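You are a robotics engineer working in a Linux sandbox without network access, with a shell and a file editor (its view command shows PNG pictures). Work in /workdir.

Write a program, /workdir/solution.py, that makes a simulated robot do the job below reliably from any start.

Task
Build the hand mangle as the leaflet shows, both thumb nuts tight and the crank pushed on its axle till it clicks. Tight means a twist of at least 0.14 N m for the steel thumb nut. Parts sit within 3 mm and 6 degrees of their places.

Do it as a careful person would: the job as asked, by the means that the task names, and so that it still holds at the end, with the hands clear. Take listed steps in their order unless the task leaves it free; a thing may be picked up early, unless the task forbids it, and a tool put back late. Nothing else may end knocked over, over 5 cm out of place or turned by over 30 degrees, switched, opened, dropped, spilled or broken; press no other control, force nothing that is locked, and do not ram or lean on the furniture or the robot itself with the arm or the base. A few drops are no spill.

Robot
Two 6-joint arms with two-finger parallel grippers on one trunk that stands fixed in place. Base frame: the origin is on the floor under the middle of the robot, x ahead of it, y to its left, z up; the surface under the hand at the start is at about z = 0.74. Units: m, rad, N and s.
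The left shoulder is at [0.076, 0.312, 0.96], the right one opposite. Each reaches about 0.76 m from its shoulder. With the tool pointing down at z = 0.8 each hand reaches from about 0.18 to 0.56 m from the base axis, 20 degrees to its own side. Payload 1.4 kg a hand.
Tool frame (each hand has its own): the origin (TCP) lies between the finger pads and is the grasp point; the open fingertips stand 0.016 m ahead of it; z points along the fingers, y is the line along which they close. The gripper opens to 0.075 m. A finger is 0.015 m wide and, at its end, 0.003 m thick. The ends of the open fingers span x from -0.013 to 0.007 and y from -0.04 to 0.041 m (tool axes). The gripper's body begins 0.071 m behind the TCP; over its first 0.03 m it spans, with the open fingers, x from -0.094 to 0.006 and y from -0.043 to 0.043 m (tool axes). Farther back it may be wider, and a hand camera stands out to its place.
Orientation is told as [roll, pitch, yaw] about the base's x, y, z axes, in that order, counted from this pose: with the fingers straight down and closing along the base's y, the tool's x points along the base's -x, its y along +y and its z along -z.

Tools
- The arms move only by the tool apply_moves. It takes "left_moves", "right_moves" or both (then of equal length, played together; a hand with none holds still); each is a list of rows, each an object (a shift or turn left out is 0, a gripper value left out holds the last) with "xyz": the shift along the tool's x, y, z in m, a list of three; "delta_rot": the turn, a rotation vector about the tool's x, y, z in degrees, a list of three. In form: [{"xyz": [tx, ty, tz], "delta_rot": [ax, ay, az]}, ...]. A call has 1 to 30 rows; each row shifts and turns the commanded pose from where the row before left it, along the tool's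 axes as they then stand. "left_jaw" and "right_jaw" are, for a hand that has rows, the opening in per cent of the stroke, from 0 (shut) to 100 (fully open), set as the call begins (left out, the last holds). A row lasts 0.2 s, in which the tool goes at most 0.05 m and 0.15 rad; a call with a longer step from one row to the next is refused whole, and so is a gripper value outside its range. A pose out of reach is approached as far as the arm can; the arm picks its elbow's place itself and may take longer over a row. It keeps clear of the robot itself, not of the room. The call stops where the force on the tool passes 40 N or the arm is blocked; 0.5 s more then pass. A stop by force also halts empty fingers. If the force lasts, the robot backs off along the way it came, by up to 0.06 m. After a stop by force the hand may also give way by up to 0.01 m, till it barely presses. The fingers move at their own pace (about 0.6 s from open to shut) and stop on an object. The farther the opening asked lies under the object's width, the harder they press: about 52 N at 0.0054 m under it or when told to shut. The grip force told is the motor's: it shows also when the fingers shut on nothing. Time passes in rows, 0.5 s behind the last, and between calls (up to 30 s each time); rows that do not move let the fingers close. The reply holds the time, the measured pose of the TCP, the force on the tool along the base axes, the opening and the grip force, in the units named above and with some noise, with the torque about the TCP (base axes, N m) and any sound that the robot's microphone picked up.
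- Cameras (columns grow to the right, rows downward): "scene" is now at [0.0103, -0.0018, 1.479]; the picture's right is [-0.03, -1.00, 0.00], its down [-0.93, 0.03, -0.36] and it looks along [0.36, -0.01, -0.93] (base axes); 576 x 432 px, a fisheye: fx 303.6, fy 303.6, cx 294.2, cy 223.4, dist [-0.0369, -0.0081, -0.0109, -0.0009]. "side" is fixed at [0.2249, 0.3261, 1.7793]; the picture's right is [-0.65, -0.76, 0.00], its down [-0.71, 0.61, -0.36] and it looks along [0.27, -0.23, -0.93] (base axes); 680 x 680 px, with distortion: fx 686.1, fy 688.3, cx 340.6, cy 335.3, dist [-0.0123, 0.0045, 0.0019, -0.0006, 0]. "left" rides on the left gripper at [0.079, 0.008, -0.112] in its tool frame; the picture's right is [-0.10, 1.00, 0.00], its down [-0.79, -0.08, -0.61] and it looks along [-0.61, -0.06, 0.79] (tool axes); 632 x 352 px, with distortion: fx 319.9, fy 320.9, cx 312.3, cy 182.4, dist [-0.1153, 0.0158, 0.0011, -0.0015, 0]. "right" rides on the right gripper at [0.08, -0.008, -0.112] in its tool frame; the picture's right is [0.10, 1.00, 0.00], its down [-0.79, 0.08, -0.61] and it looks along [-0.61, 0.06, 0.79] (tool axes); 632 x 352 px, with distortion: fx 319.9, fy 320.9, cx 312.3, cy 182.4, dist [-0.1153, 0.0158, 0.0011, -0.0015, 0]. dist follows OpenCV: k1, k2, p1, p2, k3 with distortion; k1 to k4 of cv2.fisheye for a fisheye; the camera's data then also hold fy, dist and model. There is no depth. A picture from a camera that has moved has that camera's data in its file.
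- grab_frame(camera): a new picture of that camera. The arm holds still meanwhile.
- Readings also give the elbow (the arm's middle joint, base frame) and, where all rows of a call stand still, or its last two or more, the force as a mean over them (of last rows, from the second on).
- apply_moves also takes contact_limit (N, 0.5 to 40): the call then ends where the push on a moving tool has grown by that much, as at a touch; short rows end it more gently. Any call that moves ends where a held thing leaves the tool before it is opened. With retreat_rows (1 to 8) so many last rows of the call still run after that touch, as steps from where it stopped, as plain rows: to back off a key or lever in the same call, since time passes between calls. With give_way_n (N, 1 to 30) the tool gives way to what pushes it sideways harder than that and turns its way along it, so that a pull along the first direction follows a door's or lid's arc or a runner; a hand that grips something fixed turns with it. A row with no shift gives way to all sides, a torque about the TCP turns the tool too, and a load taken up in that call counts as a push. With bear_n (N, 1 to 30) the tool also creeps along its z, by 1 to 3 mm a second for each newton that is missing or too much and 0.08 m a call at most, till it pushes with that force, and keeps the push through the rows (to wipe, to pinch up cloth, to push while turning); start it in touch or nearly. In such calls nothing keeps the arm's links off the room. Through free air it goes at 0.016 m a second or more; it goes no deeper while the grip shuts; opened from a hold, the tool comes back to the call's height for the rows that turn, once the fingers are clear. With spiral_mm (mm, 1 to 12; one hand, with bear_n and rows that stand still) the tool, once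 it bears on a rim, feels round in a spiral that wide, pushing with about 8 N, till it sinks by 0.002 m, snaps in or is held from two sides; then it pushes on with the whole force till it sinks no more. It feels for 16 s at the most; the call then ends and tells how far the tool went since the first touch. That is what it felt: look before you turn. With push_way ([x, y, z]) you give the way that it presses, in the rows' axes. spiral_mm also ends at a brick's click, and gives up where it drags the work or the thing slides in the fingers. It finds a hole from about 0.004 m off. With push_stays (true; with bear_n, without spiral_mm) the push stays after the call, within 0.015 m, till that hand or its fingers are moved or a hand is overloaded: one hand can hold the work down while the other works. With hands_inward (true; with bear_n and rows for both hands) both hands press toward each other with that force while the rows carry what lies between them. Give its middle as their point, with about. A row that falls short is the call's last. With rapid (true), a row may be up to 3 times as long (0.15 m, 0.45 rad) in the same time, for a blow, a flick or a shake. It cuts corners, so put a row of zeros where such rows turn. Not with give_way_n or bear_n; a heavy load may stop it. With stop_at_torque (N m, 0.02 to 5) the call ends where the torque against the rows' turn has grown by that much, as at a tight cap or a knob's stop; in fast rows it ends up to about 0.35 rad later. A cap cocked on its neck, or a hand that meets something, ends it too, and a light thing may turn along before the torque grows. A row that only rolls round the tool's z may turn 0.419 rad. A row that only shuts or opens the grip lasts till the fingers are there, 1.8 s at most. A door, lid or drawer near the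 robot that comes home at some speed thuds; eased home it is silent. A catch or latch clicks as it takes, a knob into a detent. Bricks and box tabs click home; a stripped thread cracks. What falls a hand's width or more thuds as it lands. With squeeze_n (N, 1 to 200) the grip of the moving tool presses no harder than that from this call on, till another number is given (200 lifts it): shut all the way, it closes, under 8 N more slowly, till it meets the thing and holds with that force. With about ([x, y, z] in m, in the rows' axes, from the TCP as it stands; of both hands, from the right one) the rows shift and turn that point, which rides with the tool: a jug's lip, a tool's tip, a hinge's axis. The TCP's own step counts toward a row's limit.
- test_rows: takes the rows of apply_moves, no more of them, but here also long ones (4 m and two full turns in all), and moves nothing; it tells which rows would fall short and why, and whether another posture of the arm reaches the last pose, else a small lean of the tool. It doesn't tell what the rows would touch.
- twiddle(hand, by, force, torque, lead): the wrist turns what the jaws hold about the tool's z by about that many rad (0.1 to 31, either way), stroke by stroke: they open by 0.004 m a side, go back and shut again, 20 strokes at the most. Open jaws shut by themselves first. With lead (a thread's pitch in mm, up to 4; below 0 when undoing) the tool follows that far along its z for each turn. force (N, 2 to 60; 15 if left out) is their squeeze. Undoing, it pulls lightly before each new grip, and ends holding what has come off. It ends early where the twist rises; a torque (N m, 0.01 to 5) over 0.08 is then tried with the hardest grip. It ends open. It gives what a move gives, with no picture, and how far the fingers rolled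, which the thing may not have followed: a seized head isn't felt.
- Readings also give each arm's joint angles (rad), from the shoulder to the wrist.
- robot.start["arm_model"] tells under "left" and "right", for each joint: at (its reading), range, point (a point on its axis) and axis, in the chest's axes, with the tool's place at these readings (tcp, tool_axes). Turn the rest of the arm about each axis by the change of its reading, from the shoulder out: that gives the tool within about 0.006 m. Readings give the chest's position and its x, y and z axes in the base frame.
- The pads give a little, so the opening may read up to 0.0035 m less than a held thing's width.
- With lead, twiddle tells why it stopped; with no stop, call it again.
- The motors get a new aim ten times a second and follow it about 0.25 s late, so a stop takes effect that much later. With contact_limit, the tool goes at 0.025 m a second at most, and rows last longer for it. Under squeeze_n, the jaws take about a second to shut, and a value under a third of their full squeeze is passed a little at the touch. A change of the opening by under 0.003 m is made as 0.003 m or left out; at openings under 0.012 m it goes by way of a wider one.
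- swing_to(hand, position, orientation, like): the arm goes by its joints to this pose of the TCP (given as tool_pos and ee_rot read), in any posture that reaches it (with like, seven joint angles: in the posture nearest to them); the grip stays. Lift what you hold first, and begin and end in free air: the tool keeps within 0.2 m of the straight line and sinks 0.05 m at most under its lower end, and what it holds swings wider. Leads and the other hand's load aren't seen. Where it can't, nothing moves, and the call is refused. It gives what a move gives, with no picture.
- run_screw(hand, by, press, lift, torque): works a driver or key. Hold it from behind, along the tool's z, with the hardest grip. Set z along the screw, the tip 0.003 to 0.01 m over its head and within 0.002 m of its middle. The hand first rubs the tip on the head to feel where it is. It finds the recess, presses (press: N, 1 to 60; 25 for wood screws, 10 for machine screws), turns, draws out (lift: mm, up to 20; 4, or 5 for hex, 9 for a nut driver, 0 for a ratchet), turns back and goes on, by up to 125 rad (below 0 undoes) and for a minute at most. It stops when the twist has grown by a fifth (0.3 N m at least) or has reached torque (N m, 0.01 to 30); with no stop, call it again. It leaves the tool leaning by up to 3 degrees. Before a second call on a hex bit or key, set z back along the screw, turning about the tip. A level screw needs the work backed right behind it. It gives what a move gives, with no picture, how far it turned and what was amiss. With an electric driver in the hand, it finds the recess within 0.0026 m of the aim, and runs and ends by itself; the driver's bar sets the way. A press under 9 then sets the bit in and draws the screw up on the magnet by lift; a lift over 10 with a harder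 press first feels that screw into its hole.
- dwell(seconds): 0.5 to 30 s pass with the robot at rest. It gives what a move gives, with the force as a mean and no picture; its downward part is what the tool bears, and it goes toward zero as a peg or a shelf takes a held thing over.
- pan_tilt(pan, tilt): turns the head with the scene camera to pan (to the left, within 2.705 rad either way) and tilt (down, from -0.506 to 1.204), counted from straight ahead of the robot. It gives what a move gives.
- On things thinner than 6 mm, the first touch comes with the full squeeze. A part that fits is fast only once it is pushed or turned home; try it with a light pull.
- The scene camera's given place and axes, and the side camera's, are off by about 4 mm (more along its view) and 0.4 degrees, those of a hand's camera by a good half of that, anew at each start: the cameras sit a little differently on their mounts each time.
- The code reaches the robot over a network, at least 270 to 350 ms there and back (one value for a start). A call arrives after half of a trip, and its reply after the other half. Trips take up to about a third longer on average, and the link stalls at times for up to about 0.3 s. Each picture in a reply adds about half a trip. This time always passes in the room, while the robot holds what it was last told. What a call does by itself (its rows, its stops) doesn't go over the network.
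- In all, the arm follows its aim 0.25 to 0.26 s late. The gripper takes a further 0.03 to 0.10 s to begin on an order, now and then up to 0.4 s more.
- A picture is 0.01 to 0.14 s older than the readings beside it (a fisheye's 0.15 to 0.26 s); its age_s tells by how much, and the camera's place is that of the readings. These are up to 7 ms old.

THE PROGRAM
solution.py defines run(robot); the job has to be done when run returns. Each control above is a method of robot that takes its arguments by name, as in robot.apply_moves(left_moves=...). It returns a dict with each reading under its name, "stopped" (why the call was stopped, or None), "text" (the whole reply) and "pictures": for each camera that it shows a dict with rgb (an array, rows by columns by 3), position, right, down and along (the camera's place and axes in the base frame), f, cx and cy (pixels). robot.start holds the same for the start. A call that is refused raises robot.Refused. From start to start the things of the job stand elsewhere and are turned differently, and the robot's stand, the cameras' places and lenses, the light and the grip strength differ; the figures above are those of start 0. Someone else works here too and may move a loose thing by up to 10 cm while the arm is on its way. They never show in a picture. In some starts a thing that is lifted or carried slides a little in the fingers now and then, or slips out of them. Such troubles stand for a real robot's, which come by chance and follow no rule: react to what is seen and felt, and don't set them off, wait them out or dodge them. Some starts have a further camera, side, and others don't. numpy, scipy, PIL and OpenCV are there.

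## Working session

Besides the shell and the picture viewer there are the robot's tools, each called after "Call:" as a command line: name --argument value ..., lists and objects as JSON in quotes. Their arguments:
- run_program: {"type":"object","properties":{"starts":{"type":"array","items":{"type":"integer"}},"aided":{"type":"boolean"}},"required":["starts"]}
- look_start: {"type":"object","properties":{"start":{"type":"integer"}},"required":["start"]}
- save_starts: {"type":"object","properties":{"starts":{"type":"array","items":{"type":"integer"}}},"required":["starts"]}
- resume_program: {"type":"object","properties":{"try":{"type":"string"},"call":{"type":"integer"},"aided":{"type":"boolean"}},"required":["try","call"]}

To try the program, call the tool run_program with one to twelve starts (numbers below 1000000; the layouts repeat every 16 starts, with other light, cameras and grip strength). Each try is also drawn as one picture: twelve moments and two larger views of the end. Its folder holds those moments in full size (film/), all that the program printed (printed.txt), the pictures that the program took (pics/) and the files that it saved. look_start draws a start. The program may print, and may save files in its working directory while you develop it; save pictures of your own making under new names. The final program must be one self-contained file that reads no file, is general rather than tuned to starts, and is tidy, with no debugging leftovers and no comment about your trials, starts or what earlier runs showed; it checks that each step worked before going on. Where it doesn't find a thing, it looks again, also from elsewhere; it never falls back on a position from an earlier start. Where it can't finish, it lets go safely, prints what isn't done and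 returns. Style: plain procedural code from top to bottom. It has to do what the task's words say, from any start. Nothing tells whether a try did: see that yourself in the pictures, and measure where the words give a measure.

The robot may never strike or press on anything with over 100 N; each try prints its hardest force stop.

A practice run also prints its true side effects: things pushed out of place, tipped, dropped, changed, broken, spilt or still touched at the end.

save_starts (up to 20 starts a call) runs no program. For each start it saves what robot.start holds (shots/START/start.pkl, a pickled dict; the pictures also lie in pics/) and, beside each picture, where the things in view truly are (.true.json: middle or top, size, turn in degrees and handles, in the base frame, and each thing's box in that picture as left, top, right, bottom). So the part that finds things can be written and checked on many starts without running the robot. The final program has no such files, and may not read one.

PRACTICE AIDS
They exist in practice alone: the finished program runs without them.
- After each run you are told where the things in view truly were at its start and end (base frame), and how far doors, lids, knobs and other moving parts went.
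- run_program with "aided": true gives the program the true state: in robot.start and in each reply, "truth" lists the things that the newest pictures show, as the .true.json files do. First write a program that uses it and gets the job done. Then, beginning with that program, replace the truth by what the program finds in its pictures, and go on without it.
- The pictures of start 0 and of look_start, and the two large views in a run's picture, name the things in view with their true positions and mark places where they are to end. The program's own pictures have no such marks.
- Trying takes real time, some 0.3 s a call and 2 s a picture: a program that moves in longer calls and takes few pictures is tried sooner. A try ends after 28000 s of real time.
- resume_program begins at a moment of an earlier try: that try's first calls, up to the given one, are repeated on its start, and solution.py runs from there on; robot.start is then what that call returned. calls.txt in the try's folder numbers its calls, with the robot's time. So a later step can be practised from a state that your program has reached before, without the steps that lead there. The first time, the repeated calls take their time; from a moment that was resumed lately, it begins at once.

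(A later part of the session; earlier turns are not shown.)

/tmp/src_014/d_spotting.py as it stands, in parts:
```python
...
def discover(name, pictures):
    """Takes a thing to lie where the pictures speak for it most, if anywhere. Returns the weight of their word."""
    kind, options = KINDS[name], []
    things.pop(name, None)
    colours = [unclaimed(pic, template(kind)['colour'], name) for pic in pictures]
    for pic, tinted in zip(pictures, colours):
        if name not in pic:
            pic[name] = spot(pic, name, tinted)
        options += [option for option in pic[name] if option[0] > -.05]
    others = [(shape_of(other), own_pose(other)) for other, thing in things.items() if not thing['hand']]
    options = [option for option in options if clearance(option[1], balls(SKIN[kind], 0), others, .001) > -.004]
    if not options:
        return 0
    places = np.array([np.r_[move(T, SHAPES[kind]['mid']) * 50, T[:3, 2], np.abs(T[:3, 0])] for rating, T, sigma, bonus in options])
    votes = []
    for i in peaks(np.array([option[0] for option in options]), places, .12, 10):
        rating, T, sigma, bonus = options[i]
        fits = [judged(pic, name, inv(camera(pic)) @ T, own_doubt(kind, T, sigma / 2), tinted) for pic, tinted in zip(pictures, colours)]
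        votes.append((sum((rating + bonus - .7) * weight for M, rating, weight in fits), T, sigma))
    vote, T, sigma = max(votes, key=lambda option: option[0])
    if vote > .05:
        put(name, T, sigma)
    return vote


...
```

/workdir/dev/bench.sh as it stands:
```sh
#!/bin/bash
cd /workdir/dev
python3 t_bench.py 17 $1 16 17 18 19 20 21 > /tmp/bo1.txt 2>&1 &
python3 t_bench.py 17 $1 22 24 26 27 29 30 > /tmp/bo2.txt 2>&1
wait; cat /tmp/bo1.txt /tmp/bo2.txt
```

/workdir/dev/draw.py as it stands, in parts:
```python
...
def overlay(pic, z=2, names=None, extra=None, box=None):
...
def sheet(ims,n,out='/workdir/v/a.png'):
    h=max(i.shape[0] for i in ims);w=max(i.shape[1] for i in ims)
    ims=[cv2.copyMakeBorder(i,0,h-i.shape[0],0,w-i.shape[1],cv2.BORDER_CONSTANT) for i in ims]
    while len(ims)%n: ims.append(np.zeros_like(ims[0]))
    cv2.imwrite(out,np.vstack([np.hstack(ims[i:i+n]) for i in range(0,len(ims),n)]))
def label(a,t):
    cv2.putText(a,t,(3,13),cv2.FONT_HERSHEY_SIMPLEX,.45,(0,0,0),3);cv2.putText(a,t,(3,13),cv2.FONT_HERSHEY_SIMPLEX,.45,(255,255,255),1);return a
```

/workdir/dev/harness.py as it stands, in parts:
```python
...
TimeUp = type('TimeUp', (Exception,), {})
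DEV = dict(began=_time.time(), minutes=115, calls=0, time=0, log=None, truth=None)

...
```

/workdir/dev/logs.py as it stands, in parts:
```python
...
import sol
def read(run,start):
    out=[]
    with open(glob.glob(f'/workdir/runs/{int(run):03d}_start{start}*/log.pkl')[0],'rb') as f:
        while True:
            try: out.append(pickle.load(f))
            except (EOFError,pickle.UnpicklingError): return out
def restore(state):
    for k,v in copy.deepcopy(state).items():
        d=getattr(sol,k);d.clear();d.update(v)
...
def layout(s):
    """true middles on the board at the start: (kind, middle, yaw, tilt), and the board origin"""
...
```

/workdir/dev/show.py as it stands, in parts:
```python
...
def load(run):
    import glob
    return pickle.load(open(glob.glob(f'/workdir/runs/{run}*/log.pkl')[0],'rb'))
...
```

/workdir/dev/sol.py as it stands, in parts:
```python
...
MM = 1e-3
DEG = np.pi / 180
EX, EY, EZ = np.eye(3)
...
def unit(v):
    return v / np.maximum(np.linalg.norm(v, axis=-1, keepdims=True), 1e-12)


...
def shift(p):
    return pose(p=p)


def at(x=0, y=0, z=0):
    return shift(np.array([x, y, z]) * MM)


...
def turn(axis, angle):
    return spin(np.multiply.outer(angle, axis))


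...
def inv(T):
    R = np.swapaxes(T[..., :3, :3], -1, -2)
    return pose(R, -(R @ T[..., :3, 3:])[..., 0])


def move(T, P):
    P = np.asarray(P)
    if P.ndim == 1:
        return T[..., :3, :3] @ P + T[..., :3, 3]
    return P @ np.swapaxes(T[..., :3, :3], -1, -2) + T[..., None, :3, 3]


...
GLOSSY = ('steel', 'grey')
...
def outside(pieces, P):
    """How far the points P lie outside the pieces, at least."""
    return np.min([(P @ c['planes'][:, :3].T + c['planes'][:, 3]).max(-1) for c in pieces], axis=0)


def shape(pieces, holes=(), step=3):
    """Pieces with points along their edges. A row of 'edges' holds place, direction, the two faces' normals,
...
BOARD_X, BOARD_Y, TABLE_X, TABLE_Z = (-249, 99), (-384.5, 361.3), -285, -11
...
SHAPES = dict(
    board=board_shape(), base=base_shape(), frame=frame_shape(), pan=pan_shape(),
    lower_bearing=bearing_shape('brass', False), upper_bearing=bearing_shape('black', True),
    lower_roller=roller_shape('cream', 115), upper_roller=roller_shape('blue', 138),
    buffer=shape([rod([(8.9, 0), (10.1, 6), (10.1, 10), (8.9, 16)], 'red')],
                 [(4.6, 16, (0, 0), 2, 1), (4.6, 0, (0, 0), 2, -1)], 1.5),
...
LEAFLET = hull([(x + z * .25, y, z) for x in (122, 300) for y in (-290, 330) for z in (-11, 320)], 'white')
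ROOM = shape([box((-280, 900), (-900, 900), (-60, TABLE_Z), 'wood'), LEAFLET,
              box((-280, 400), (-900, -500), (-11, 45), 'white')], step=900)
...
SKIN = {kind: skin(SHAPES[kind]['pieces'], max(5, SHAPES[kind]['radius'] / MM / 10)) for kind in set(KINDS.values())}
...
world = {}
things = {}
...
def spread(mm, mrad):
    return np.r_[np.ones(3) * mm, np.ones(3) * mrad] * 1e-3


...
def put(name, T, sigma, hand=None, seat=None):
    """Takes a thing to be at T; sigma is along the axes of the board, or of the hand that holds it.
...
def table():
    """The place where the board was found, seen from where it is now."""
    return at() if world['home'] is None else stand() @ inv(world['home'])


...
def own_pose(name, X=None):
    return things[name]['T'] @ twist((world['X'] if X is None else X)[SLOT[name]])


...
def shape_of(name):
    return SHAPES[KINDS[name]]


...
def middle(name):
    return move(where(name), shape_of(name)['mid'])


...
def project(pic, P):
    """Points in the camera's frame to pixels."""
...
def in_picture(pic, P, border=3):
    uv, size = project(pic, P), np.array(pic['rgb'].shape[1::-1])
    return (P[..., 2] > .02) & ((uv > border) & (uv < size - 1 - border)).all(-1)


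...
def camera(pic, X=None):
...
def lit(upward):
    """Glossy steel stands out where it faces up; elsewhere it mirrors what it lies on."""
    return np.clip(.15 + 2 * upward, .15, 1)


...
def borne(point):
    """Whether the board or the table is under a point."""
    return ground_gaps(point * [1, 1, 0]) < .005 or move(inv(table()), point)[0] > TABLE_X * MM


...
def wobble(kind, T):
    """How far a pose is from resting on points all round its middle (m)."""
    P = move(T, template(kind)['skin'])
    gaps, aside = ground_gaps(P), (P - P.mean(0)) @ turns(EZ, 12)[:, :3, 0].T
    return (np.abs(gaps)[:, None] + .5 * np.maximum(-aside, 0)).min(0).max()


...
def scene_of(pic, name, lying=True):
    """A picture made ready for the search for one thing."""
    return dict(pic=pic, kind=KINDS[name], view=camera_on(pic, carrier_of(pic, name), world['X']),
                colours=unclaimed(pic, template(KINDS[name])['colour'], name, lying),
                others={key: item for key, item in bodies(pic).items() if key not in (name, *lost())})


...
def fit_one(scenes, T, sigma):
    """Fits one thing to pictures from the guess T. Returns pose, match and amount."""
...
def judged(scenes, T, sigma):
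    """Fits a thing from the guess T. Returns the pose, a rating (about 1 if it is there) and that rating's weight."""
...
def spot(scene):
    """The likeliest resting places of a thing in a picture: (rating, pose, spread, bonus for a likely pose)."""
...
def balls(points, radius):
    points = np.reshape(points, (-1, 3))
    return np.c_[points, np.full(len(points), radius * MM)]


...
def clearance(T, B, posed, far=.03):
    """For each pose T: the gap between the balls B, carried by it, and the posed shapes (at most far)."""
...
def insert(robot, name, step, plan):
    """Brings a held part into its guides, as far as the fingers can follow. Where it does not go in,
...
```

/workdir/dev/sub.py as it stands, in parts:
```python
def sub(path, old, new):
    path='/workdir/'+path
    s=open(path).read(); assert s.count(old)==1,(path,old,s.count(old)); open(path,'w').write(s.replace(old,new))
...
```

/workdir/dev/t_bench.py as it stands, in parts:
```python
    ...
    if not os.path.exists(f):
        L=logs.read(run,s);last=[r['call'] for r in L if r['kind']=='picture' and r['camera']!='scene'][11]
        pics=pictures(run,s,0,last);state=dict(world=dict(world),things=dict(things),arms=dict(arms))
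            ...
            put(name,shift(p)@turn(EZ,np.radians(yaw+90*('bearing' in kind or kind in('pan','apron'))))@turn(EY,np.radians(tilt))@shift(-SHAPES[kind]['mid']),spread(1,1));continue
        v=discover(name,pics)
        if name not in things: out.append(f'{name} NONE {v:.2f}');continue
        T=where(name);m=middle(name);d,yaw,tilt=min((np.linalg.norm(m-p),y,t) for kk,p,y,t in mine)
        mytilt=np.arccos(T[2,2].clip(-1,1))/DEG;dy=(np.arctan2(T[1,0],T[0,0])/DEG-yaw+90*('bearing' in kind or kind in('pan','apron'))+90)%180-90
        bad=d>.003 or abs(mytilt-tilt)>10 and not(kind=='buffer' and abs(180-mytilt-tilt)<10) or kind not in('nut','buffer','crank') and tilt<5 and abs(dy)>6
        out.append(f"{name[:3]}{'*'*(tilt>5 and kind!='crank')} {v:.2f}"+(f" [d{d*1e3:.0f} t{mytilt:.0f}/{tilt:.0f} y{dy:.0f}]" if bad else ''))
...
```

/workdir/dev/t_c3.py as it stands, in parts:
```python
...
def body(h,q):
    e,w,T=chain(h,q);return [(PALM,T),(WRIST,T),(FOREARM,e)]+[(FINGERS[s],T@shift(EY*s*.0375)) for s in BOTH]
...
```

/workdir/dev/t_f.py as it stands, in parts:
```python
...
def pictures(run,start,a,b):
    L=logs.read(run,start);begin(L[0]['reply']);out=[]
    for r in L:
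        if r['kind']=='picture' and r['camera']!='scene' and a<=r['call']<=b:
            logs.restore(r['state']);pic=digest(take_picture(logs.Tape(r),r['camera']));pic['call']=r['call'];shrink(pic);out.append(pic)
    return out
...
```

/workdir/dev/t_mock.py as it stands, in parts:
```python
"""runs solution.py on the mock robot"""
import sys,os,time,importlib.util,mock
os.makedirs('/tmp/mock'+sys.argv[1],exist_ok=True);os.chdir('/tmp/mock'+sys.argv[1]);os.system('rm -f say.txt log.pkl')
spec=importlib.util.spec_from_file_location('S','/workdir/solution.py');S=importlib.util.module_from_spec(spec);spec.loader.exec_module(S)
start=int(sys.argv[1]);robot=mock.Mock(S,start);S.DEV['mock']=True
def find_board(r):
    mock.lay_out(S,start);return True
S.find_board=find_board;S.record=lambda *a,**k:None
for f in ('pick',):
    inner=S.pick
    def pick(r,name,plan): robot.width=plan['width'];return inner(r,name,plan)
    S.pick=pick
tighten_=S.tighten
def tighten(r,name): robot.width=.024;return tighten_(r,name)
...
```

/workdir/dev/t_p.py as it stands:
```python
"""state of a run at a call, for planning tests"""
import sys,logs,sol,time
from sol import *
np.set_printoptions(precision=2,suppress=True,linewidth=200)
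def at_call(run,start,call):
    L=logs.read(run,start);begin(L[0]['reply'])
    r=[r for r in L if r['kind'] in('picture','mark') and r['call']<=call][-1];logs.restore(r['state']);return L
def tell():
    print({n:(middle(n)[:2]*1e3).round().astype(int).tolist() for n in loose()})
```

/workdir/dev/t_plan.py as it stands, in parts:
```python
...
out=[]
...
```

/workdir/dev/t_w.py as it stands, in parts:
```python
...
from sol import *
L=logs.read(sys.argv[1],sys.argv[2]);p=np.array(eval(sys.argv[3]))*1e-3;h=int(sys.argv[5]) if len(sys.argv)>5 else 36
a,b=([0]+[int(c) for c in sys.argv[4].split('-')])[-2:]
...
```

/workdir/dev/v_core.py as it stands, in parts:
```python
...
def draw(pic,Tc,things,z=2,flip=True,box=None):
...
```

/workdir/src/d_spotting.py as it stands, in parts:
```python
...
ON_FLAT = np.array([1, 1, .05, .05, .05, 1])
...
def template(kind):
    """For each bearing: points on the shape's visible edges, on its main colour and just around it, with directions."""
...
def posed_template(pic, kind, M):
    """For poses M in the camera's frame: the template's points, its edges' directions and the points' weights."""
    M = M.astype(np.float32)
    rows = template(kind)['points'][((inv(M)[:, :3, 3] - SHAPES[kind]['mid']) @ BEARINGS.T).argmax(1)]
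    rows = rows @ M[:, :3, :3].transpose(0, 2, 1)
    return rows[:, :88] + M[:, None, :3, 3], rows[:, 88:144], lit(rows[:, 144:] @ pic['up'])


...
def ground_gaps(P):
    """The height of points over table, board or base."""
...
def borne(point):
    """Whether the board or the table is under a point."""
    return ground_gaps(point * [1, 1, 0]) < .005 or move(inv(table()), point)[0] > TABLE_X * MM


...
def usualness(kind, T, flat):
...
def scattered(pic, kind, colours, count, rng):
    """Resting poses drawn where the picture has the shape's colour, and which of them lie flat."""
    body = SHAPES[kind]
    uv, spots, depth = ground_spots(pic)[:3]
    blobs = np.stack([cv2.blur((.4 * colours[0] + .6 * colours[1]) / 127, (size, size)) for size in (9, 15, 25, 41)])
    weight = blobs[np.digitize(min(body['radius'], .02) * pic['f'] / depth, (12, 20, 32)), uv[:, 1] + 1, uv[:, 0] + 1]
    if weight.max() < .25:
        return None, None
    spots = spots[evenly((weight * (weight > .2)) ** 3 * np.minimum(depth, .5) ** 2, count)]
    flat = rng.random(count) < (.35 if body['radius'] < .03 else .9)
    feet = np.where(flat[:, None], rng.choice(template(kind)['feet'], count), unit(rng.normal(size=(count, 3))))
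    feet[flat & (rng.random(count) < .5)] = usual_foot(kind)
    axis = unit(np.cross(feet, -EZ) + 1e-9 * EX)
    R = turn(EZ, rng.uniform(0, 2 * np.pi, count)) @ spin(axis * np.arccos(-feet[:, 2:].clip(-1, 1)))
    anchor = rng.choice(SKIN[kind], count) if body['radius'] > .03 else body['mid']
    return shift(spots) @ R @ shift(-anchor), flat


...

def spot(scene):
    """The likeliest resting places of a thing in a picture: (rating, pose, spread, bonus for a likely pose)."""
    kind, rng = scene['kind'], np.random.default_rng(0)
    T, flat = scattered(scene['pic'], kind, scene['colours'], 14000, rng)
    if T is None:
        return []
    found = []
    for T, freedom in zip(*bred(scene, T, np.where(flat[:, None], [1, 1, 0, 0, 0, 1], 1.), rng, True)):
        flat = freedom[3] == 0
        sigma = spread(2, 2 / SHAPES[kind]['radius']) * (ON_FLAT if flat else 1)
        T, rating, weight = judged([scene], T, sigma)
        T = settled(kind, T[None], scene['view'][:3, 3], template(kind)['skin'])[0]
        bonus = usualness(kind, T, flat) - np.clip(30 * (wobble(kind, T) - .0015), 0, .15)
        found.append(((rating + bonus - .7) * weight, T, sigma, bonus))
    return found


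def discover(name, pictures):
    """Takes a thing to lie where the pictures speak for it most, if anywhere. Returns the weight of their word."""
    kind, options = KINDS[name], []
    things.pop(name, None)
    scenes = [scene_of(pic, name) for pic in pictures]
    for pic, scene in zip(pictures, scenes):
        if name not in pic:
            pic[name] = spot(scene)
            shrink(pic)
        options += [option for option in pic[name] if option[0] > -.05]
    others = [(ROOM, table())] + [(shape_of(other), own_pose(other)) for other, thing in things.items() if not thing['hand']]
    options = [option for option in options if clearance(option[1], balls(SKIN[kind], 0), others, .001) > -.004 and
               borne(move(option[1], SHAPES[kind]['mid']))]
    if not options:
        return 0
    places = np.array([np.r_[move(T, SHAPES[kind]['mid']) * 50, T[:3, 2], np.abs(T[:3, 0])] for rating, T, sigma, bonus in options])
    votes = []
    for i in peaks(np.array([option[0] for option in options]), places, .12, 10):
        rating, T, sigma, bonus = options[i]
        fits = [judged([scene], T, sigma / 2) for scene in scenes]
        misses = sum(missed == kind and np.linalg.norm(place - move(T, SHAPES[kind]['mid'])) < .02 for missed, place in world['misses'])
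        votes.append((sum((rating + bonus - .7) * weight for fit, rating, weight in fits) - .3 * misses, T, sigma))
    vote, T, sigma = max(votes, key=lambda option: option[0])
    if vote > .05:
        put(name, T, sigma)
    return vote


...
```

```bash
cd /workdir/dev && python3 - <<'EOF'
from sub import *
sub('dev/logs.py','''def read(run,start):''','''def read(run,start,upto=1e9,since=0):''')
sub('dev/logs.py','''            try: out.append(pickle.load(f))
            except (EOFError,pickle.UnpicklingError): return out
''','''            try: r=pickle.load(f)
            except (EOFError,pickle.UnpicklingError): return out
            if r['call']>upto: return out
            if r['call']>=since or not out: out.append(r)
''')
sub('dev/t_f.py','L=logs.read(run,start);','L=logs.read(run,start,b,a);')
sub('dev/t_bench.py','L=logs.read(run,s);','L=logs.read(run,s,45);')
sub('dev/t_p.py','L=logs.read(run,start);','L=logs.read(run,start,call,call-60);')
sub('dev/t_w.py','''L=logs.read(sys.argv[1],sys.argv[2]);p=''','''p=''')
sub('dev/t_w.py','''ims=[]
''','''ims=[];L=logs.read(sys.argv[1],sys.argv[2],b,a)
''')
EOF
sed -i 's/^python3/timeout 400 python3/' bench.sh; time ./bench.sh nut,apron
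```

```text
16 15s apr 1.05, nut 1.80, nut* 0.20
17 16s apr 1.38, nut 1.38, nut 1.34
18 15s apr 1.34, nut 1.05, nut* 0.14 [d5 t0/90 y-49]
19 15s apr 0.08 [d810 t0/0 y49], nut 1.80, nut 1.16
20 13s apr 1.37, nut 1.63, nut 1.17
21 19s apr 0.99, nut_1 NONE 0.03, nut_2 NONE 0.03
22 16s apr 1.18, nut 1.15, nut* 0.30
24 14s apr 1.26, nut 1.52, nut 1.10
26 17s apr 1.13, nut 0.94, nut* 0.24 [d6 t0/45 y-41]
27 18s apr 1.06, nut 1.06, nut* 0.08 [d6 t0/45 y-32]
29 18s apr 1.12, nut 1.77, nut 1.13
30 17s apr 1.08, nut 0.95, nut* 0.94
real	1m56.410s
user	3m44.252s
sys	0m2.389s
```

```bash
cd /workdir && python3 - <<'EOF'
import sys;sys.path.insert(0,'dev')
from sub import *
sub('src/d_spotting.py','''    return rows[:, :88] + M[:, None, :3, 3], rows[:, 88:144], lit(rows[:, 144:] @ pic['up'])
''','''    C, upward = rows[:, :88] + M[:, None, :3, 3], rows[:, 144:] @ pic['up']
    if template(kind)['colour'] in GLOSSY:  # a face shows what the ray of sight meets after its reflection
        rays = unit(C[:, 56:72])
        upward[:, 56:] = rays @ pic['up'] - 2 * (rays * rows[:, 200:]).sum(2) * upward[:, 56:]
    return C, rows[:, 88:144], lit(upward)
''')
EOF
./mk dev/harness.py dev/x_second.py; dev/bench.sh nut
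```

```text
2904 solution.py
16 12s nut 1.79, nut* 0.37
17 12s nut 1.35, nut 1.38
18 11s nut 1.07, nut_2 NONE 0.04
19 9s nut 1.81, nut 1.24
20 8s nut 1.66, nut 1.07
21 13s nut* 0.53, nut* 0.33
22 13s nut 1.18, nut* 0.17
24 8s nut 1.50, nut 1.09
26 14s nut 0.95, nut* 0.26 [d6 t0/45 y-53]
27 14s nut 1.06, nut* 0.23
29 15s nut 1.78, nut 1.20
30 13s nut* 0.99, nut 0.96
```

```bash
cd /workdir/dev && cat > /tmp/b3.py <<'EOF'
import sys,pickle;sys.path.insert(0,'/workdir/dev')
from t_f import *
ims=[]
for s,p,tilt in ((18,(-267,-280,1),90),(22,(-188,-400,1),90),(26,(-263,-286,0),45),(27,(-264,-293,0),45)):
    pics,state=pickle.load(open(f'/tmp/bench_17_{s}.pkl','rb'));logs.restore(state);p=np.array(p)*1e-3;kind='nut';name='nut_2'
    scs=[scene_of(pic,name) for pic in pics]
    use=[sc for sc in scs if in_picture(sc['pic'],move(inv(sc['view']),p),10) and np.linalg.norm(move(inv(sc['view']),p))<.4]
    fits=[judged(use,shift(p)@turn(EZ,a*DEG)@turn(EY,tilt*DEG)@shift(-SHAPES[kind]['mid']),spread(1,100)) for a in range(0,360,20)]
    T=max(fits,key=lambda f:f[1])[0];print(s,move(T,SHAPES[kind]['mid'])*1e3,T[:3,2],'wobble',wobble(kind,T)*1e3);row=[]
    for sc in use:
        pic=sc['pic'];t,r,w=judged([sc],T,spread(1,60));m=fit_one([sc],T,spread(1,60))[1]
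        found=[o for o in spot(sc) if np.linalg.norm(move(o[1],SHAPES[kind]['mid'])-p)<.012]
        print('  ',pic['call'],'rating %.2f match %.2f weight %.2f'%(r,m,w),[(round(o[0],2),round(np.degrees(np.arccos(o[1][:3,2]@T[:3,2])))) for o in found])
        if w>.15:
            u,v=project(pic,move(inv(sc['view']),p)).round().astype(int);h=36;im=np.pad(pic['rgb'][...,::-1],((h,h),(h,h),(0,0)))[v:v+2*h,u:u+2*h]
            tn=np.pad(sc['colours'][0][1:-1,1:-1]*2,h)[v:v+2*h,u:u+2*h]
            row+=[draw.label(cv2.resize(im,(180,180),interpolation=cv2.INTER_CUBIC),f"{s} {pic['call']}"),cv2.resize(np.dstack([tn]*3),(180,180))]
    ims+=(row+[np.zeros((180,180,3),np.uint8)]*8)[:8]
draw.sheet(ims,8)
EOF
timeout 300 python3 /tmp/b3.py
```

```text
18 [-266.49 -280.35    1.17] [-1.   -0.05 -0.03] wobble 0.12759076553450938
   23 rating 0.87 match 0.59 weight 0.75 []
22 [-187.62 -399.68    1.33] [ 0.15 -0.99  0.01] wobble 0.3862741624138608
   23 rating 0.92 match 0.66 weight 0.74 []
   25 rating 0.75 match 0.47 weight 0.31 []
26 [-263.14 -285.89    0.08] [-0.67  0.25  0.7 ] wobble 0.9407255541832045
   15 rating 0.47 match 0.17 weight 0.63 [(np.float64(0.29), 1), (np.float64(0.29), 1), (np.float64(0.25), 3), (np.float64(0.25), 0), (np.float64(0.3), 1), (np.float64(0.29), 1), (np.float64(0.27), 2), (np.float64(0.3), 0)]
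   23 rating 0.98 match 0.74 weight 0.73 [(np.float64(0.29), 46), (np.float64(0.3), 46), (np.float64(0.08), 36), (np.float64(0.18), 46), (np.float64(0.27), 46), (np.float64(0.08), 25)]
   25 rating 0.76 match 0.51 weight 0.70 []
27 [-263.61 -292.99    0.08] [-0.72  0.03  0.69] wobble 0.9385812046946579
   23 rating 1.01 match 0.72 weight 0.74 []
```

View /workdir/v/a.png

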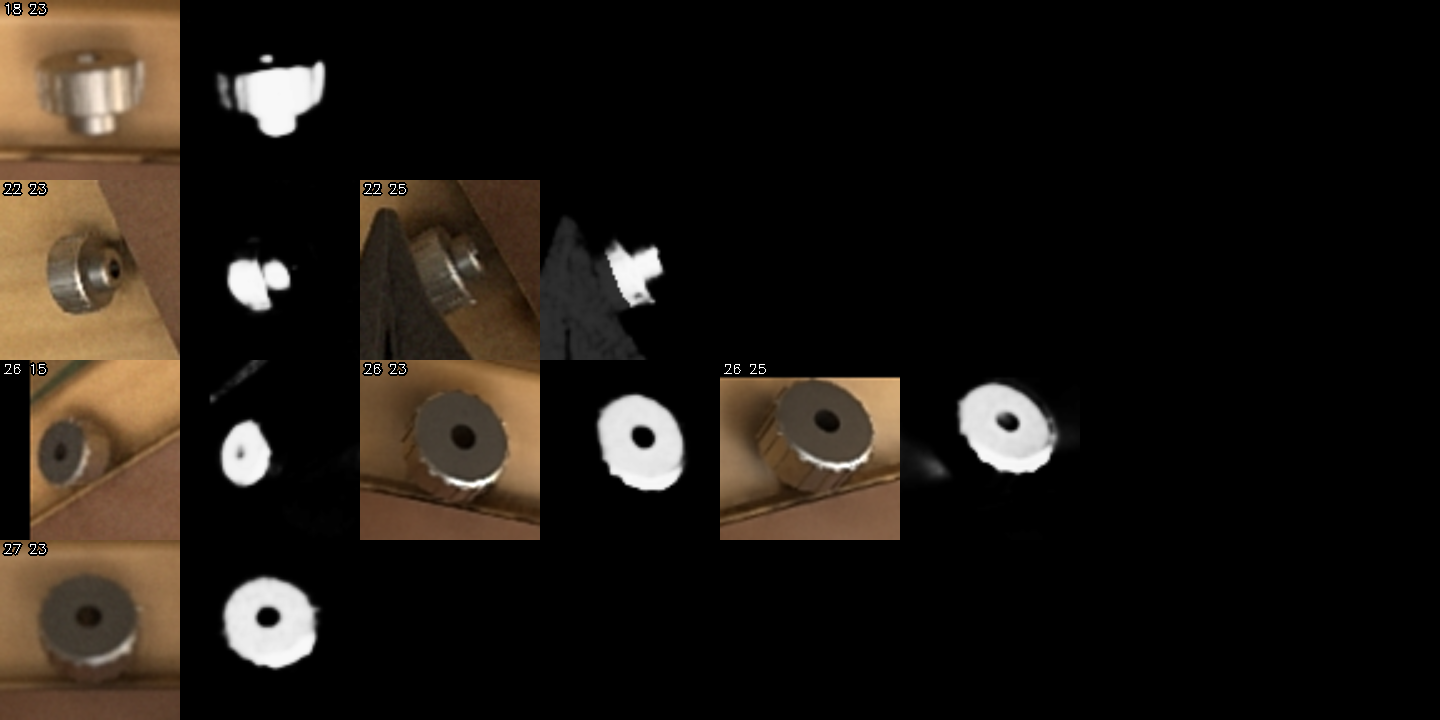

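```bash
cd /workdir && python3 - <<'EOF'
import sys;sys.path.insert(0,'dev')
from sub import *
sub('src/d_spotting.py','''    anchor = rng.choice(SKIN[kind], count) if body['radius'] > .03 else body['mid']
''','''    anchor = body['mid'] + (rng.choice(SKIN[kind], count) - body['mid']) * (1 if body['radius'] > .03 else .4)
''')
sub('src/d_spotting.py','''        flat = freedom[3] == 0
        sigma = spread(2, 2 / SHAPES[kind]['radius']) * (ON_FLAT if flat else 1)
''','''        sigma = spread(2, 2 / SHAPES[kind]['radius']) * (1 if freedom[3] else ON_FLAT)
''')
sub('src/d_spotting.py','''        bonus = usualness(kind, T, flat) - np.clip(30 * (wobble(kind, T) - .0015), 0, .15)
        found.append(((rating + bonus - .7) * weight, T, sigma, bonus))
''','''        found.append(((rating - par(kind, T, sigma)) * weight, T, sigma))
''')
sub('src/d_spotting.py','''def spot(scene):
    """The likeliest resting places of a thing in a picture: (rating, pose, spread, bonus for a likely pose)."""
''','''def par(kind, T, sigma):
    """The rating above which a picture speaks for a thing lying at T: lower for a likely pose, and for a mirror."""
    return .7 - usualness(kind, T, sigma[3] < sigma[5]) + np.clip(30 * (wobble(kind, T) - .0015), 0, .1) - .05 * (kind == 'nut')


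def spot(scene):
    """The likeliest resting places of a thing in a picture: (word, pose, spread)."""
''')
sub('src/d_spotting.py',"for rating, T, sigma, bonus in options])","for word, T, sigma in options])")
sub('src/d_spotting.py','''        rating, T, sigma, bonus = options[i]
        fits = [judged([scene], T, sigma / 2) for scene in scenes]
''','''        word, T, sigma = options[i]
        T = fit_one(scenes, T, sigma)[0]
        fits, needed = [judged([scene], T, sigma / 2) for scene in scenes], par(kind, T, sigma)
''')
sub('src/d_spotting.py',"(rating + bonus - .7) * weight for fit","(rating - needed) * weight for fit")
sub('dev/t_bench.py',"        v=discover(name,pics)\n","""        v=discover(name,pics)
        if os.environ.get('FALSE') and name in things and not(name[-1]=='1'):
            put('crank' if 0 else name,own_pose(name),spread(1,1));keep=things[name];world['misses']+=[(kind,middle(name))]*20
            fv=discover(name,pics);world['misses'].clear();things[name]=keep;out.append('(false %.2f)'%fv)
""")
EOF
./mk dev/harness.py dev/x_second.py; FALSE=1 dev/bench.sh nut,apron
```

```text
2908 solution.py
16 18s (false 0.18), apr 1.20, nut 1.98, (false -5.59), nut* 0.41
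17 21s (false 0.11), apr 1.40, nut 1.52, (false 0.27), nut 1.48
18 19s (false 0.07), apr 1.37, nut 1.17, (false -0.15), nut* 0.20 [d3 t90/90 y-89]
19 17s (false 0.02), apr 0.08 [d810 t0/0 y49], nut 1.99, (false 0.04), nut 1.35
20 18s (false 0.14), apr 1.35, nut 1.79, (false -4.78), nut 1.22
21 22s (false 0.09), apr 1.10, nut* 0.74, (false 0.08), nut* 0.40
22 21s (false 0.10), apr 1.19, nut 1.28, (false 0.10), nut* 0.37
24 18s (false 0.12), apr 1.26, nut 1.65, (false -0.37), nut 1.15
26 22s (false 0.16), apr 1.23, nut 1.08, (false -5.64), nut* 0.36 [d6 t0/45 y-47]
27 21s (false 0.06), apr 1.05, nut 1.17, (false 0.02), nut* 0.29 [d6 t0/45 y-43]
29 23s (false 0.10), apr 1.14, nut 1.94, (false -0.21), nut 1.24
30 21s (false 0.14), apr 1.29, nut 1.10, (false -4.75), nut* 1.25
```

```bash
cd /workdir/dev && cat > /tmp/b4.py <<'EOF'
import sys,json,glob;sys.path.insert(0,'/workdir/dev')
import logs,numpy as np
np.set_printoptions(precision=0,suppress=True,linewidth=200)
for s in range(16):
    L,o=logs.layout(s);seen={}
    for f in glob.glob(f'/workdir/shots/{s}/pics/*.true.json'):
        for t in json.load(open(f))['things']:
            if t['name'] not in logs.NAMES: seen[t['name']]=t
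    if s==0: print(seen)
    print(s,o[:2]*1e3,' '.join(f"{n[:14]} {(np.array(t['centre'])-o)*1e3} y{t.get('yaw')}" for n,t in seen.items() if 'centre' in t and 'board' not in n))
EOF
timeout 60 python3 /tmp/b4.py | cut -c1-900; cat > /tmp/b5.py <<'EOF'
import sys,pickle;sys.path.insert(0,'/workdir/dev')
from t_f import *
pics,state=pickle.load(open(f'/tmp/bench_17_19.pkl','rb'));logs.restore(state)
put('apron',at(97,-312)@turn(EZ,131*DEG),spread(1,1))
draw.sheet([draw.overlay(p,1,['apron'],{'leaflet':(shape([LEAFLET],step=10),inv(camera(p)))}) if 0 else draw.overlay(p,1,['apron','leaflet'],{'leaflet':(shape([LEAFLET],step=10),inv(camera(p)))}) for p in pics if p['call'] in (6,18,29,31)],2)
EOF
timeout 100 python3 /tmp/b5.py
```

```text
{}
0 [595.  70.] 
1 [595. -30.] 
2 [595. -30.] 
3 [545.  20.] 
4 [545. -30.] 
5 [545.  20.] 
6 [595. -80.] 
7 [545.  20.] 
8 [595.  70.] 
9 [545.  20.] 
10 [545.  20.] 
11 [545. -30.] 
12 [595.  70.] 
13 [545.  70.] 
14 [595. -30.] 
15 [545.  20.] 
```

View /workdir/v/a.png

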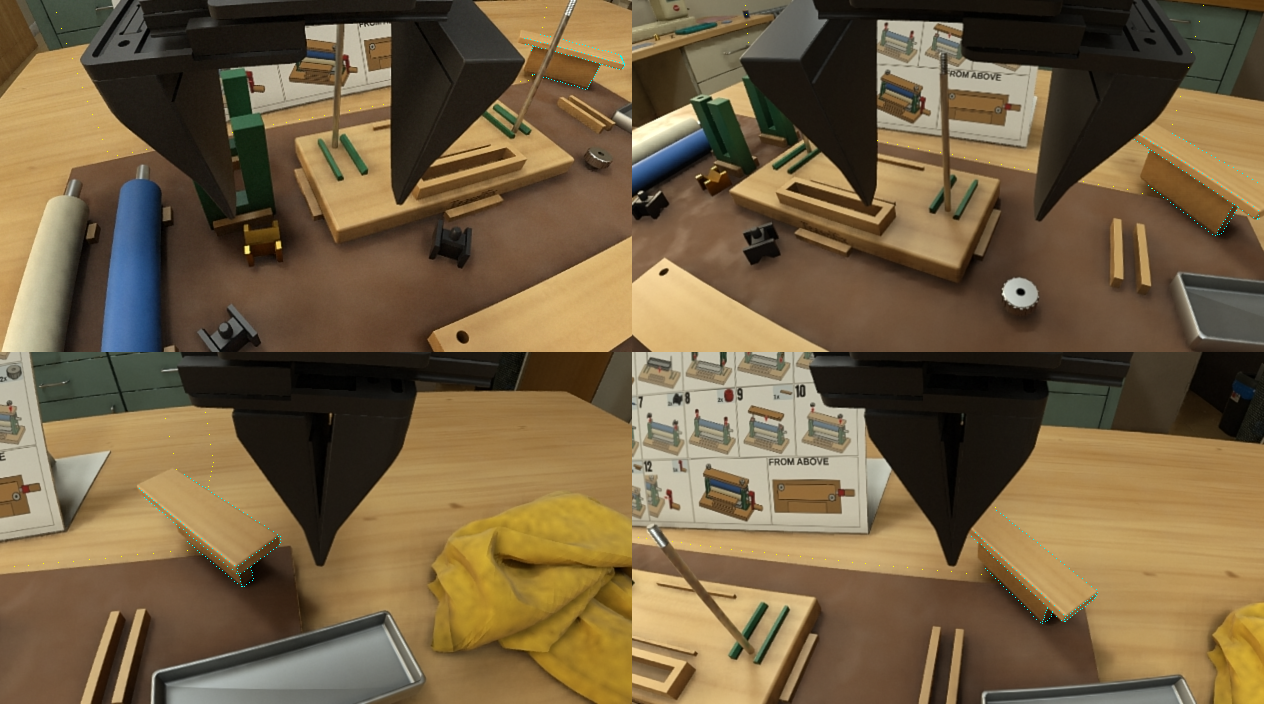

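```bash
cd /workdir && python3 - <<'EOF'
import sys;sys.path.insert(0,'dev')
from sub import *
sub('src/d_spotting.py','''    others = [(ROOM, table())] + [(shape_of(other), own_pose(other)) for other, thing in things.items() if not thing['hand']]
''','''    others = [(shape_of(other), own_pose(other)) for other, thing in things.items() if not thing['hand']]
''')
sub('src/d_spotting.py','''    """Whether the board or the table is under a point."""
    return ground_gaps(point * [1, 1, 0]) < .005 or move(inv(table()), point)[0] > TABLE_X * MM
''','''    """Whether the board or the free part of the table is under a point."""
    on_table = move(inv(table()), point)
    return ground_gaps(point * [1, 1, 0]) < .005 or on_table[0] > TABLE_X * MM and outside(ROOM['pieces'], on_table) > 0
''')
EOF
./mk dev/harness.py dev/x_second.py; dev/bench.sh all
```

```text
2909 solution.py
16 62s pan 0.87, apr 1.20, cra 2.25, upp 2.77, upp 1.93, low 3.22, low 2.55, nut 1.98, nut* 0.38, buf 3.16, buf 1.78
17 62s pan 1.90, apr 1.40, cra 2.64, upp 2.97, upp 2.76, low 3.46, low* 1.74, nut 1.52, nut 1.48, buf 2.10, buf 1.25
18 59s pan 1.32, apr 1.37, cra 2.08, upp* 1.66, upp* 1.53, low 1.57, low* 1.31, nut 1.17, nut* 0.20 [d3 t90/90 y-89], buf 2.96, buf 1.13
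19 58s pan 0.71, apr 0.08 [d810 t0/0 y49], cra 2.80, upp 2.91, upp 2.85, low 2.57, low 1.98, nut 1.99, nut 1.35, buf 1.85, buf* 1.48
20 57s pan 2.07, apr 1.33, cra 1.91, upp 1.97, upp 1.92, low 3.06, low* 1.43, nut 1.82, nut 1.22, buf 1.70, buf 1.22
21 62s pan 1.06, apr 0.98, cra 1.94, upp 2.24, upp 1.24, low 2.59, low 2.11, nut* 0.75, nut* 0.40, buf 0.90, buf 0.57
22 66s pan 2.36, apr 1.19, cra 2.73, upp 2.50, upp 2.45, low 2.57, low 2.07, nut 1.26, nut* 0.40, buf 3.02, buf 1.77
24 58s pan 0.57, apr 1.19, cra 1.97, upp 2.19, upp* 1.43, low 3.13, low 1.12, nut 1.65, nut 1.16, buf 1.59, buf 1.35
26 62s pan 0.87, apr 1.18, cra 2.13, upp 1.70, upp 1.43, low 1.79, low 1.05, nut 1.08, nut* 0.28 [d6 t0/45 y24], buf 1.18, buf* 0.78
27 63s pan 1.16, apr 1.06, cra 1.40, upp 2.31, upp* 1.41, low 1.66, low 1.48, nut 1.18, nut* 0.29 [d6 t0/45 y-43], buf 2.06, buf 1.27
29 64s pan 0.80, apr 1.14, cra 2.26, upp* 2.01, upp 1.95, low 2.71, low 2.41, nut 1.94, nut 1.24, buf 2.58, buf 1.46
30 62s pan 2.22, apr 1.29, cra 2.61, upp 1.87, upp* 0.70, low 2.19, low* 1.74, nut* 1.07, nut 1.06, buf 2.93, buf 2.86
```

```bash
cd /workdir/dev && cat > /tmp/b6.py <<'EOF'
import sys,pickle;sys.path.insert(0,'/workdir/dev')
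from t_f import *
pics,state=pickle.load(open(f'/tmp/bench_17_19.pkl','rb'));logs.restore(state);name=kind='apron';p=np.array([97,-312,28])*1e-3
discover('pan',pics);print('pan',middle('pan')*1e3)
print(discover(name,pics));things.pop(name,None)
scs=[scene_of(pic,name) for pic in pics]
others=[(shape_of(o),own_pose(o)) for o in things]
for pic in pics:
    for w,T,sg in pic[name]:
        m=move(T,SHAPES[kind]['mid'])
        if np.linalg.norm(m-p)<.03 and w>-.05:
            J=fit_one(scs,T,sg)[0];fits=[judged([sc],J,sg/2) for sc in scs]
            print(pic['call'],'%.2f'%w,m*1e3,'clear %.1f'%(clearance(T,balls(SKIN[kind],0),others,.001)*1e3),borne(m),'par %.2f'%par(kind,J,sg),move(J,SHAPES[kind]['mid'])*1e3,[(round(r,2),round(x,2)) for f,r,x in fits if x>.05])
EOF
timeout 200 python3 /tmp/b6.py | sed 's/np.float64//g' | cut -c1-220
```

```text
pan [ -34.77 -369.68    9.06]
0.08421307666209885
18 0.11 [  99.92 -315.42   27.85] clear 1.0 True par 0.63 [  99.99 -315.34   27.85] [((0.39), (1.12)), ((0.64), (0.84)), ((0.59), (0.14)), ((0.56), (1.29)), ((0.58), (0.94))]
29 0.06 [ 100.03 -311.39   27.85] clear 1.0 True par 0.64 [  99.63 -312.02   27.85] [((0.4), (0.95)), ((0.77), (0.9)), ((0.8), (0.22)), ((0.69), (1.27)), ((0.69), (0.93))]
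31 -0.04 [  99.88 -311.1    27.85] clear 1.0 True par 0.64 [  98.64 -312.43   27.82] [((0.51), (1.07)), ((0.77), (0.89)), ((0.64), (0.24)), ((0.65), (1.27)), ((0.75), (0.89))]
```

```bash
cd /workdir && python3 - <<'EOF'
import sys;sys.path.insert(0,'dev')
from sub import *
sub('src/d_spotting.py','''        T = fit_one(scenes, T, sigma)[0]
        fits, needed = [judged([scene], T, sigma / 2) for scene in scenes], par(kind, T, sigma)
''','''        lenient = np.maximum(sigma, spread(1, 20))
        T = fit_one(scenes, fit_one(scenes, T, lenient)[0], lenient)[0]
        fits, needed = [judged([scene], T, lenient / 2) for scene in scenes], par(kind, T, sigma)
''')
EOF
./mk dev/harness.py dev/x_second.py; cd dev; (FALSE=1 timeout 100 python3 t_bench.py 17 apron,pan 19 16 26 > /tmp/bo1.txt 2>&1 & timeout 280 python3 t_mock.py 7 > /tmp/bo2.txt 2>&1; wait); cat /tmp/bo1.txt /tmp/bo2.txt; tail -5 /tmp/mock7/say.txt
```

```text
2910 solution.py
19 20s (false -0.11), pan 0.71, (false 0.10), apr 0.92
16 21s (false 0.38), pan 0.97, (false 0.17), apr 1.40
26 22s (false 0.59), pan 1.28, (false 0.16), apr 1.33
The mangle is built.
7 robot 1401 cpu 113 pics 167 16
[613 1376s]  haul [1.6 0.4] [ 0.  -0.3  8.5] [-0.   0.3 11.1] [504.   28.5 -44.9] [6, 5]
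[614 1378s]  haul [1. 0.] [ 0.1 -0.9  6.9] [-0.1  0.9  6.7] [523.5  24.6 -30.6] [8, 1]
[615 1381s]  haul [0.7 0. ] [ 0.3 -2.   6.3] [-0.3  2.   5.7] [536.7  19.4  -3.2] [10, 1]
[624 1392s] DRAG True 1.357817078110493 [536.4  18.9 751.3  -0.1  -1.7  -3. ] [0. 0. 0.]
[627 1401s] MARK end  real 113 cpu 153 MB 326
```

```bash
cd /workdir && sed -i 's/minutes=115/minutes=108/' dev/harness.py && ./mk dev/harness.py dev/x_second.py && cp -r src /tmp/src_018
```

```text
2910 solution.py
```

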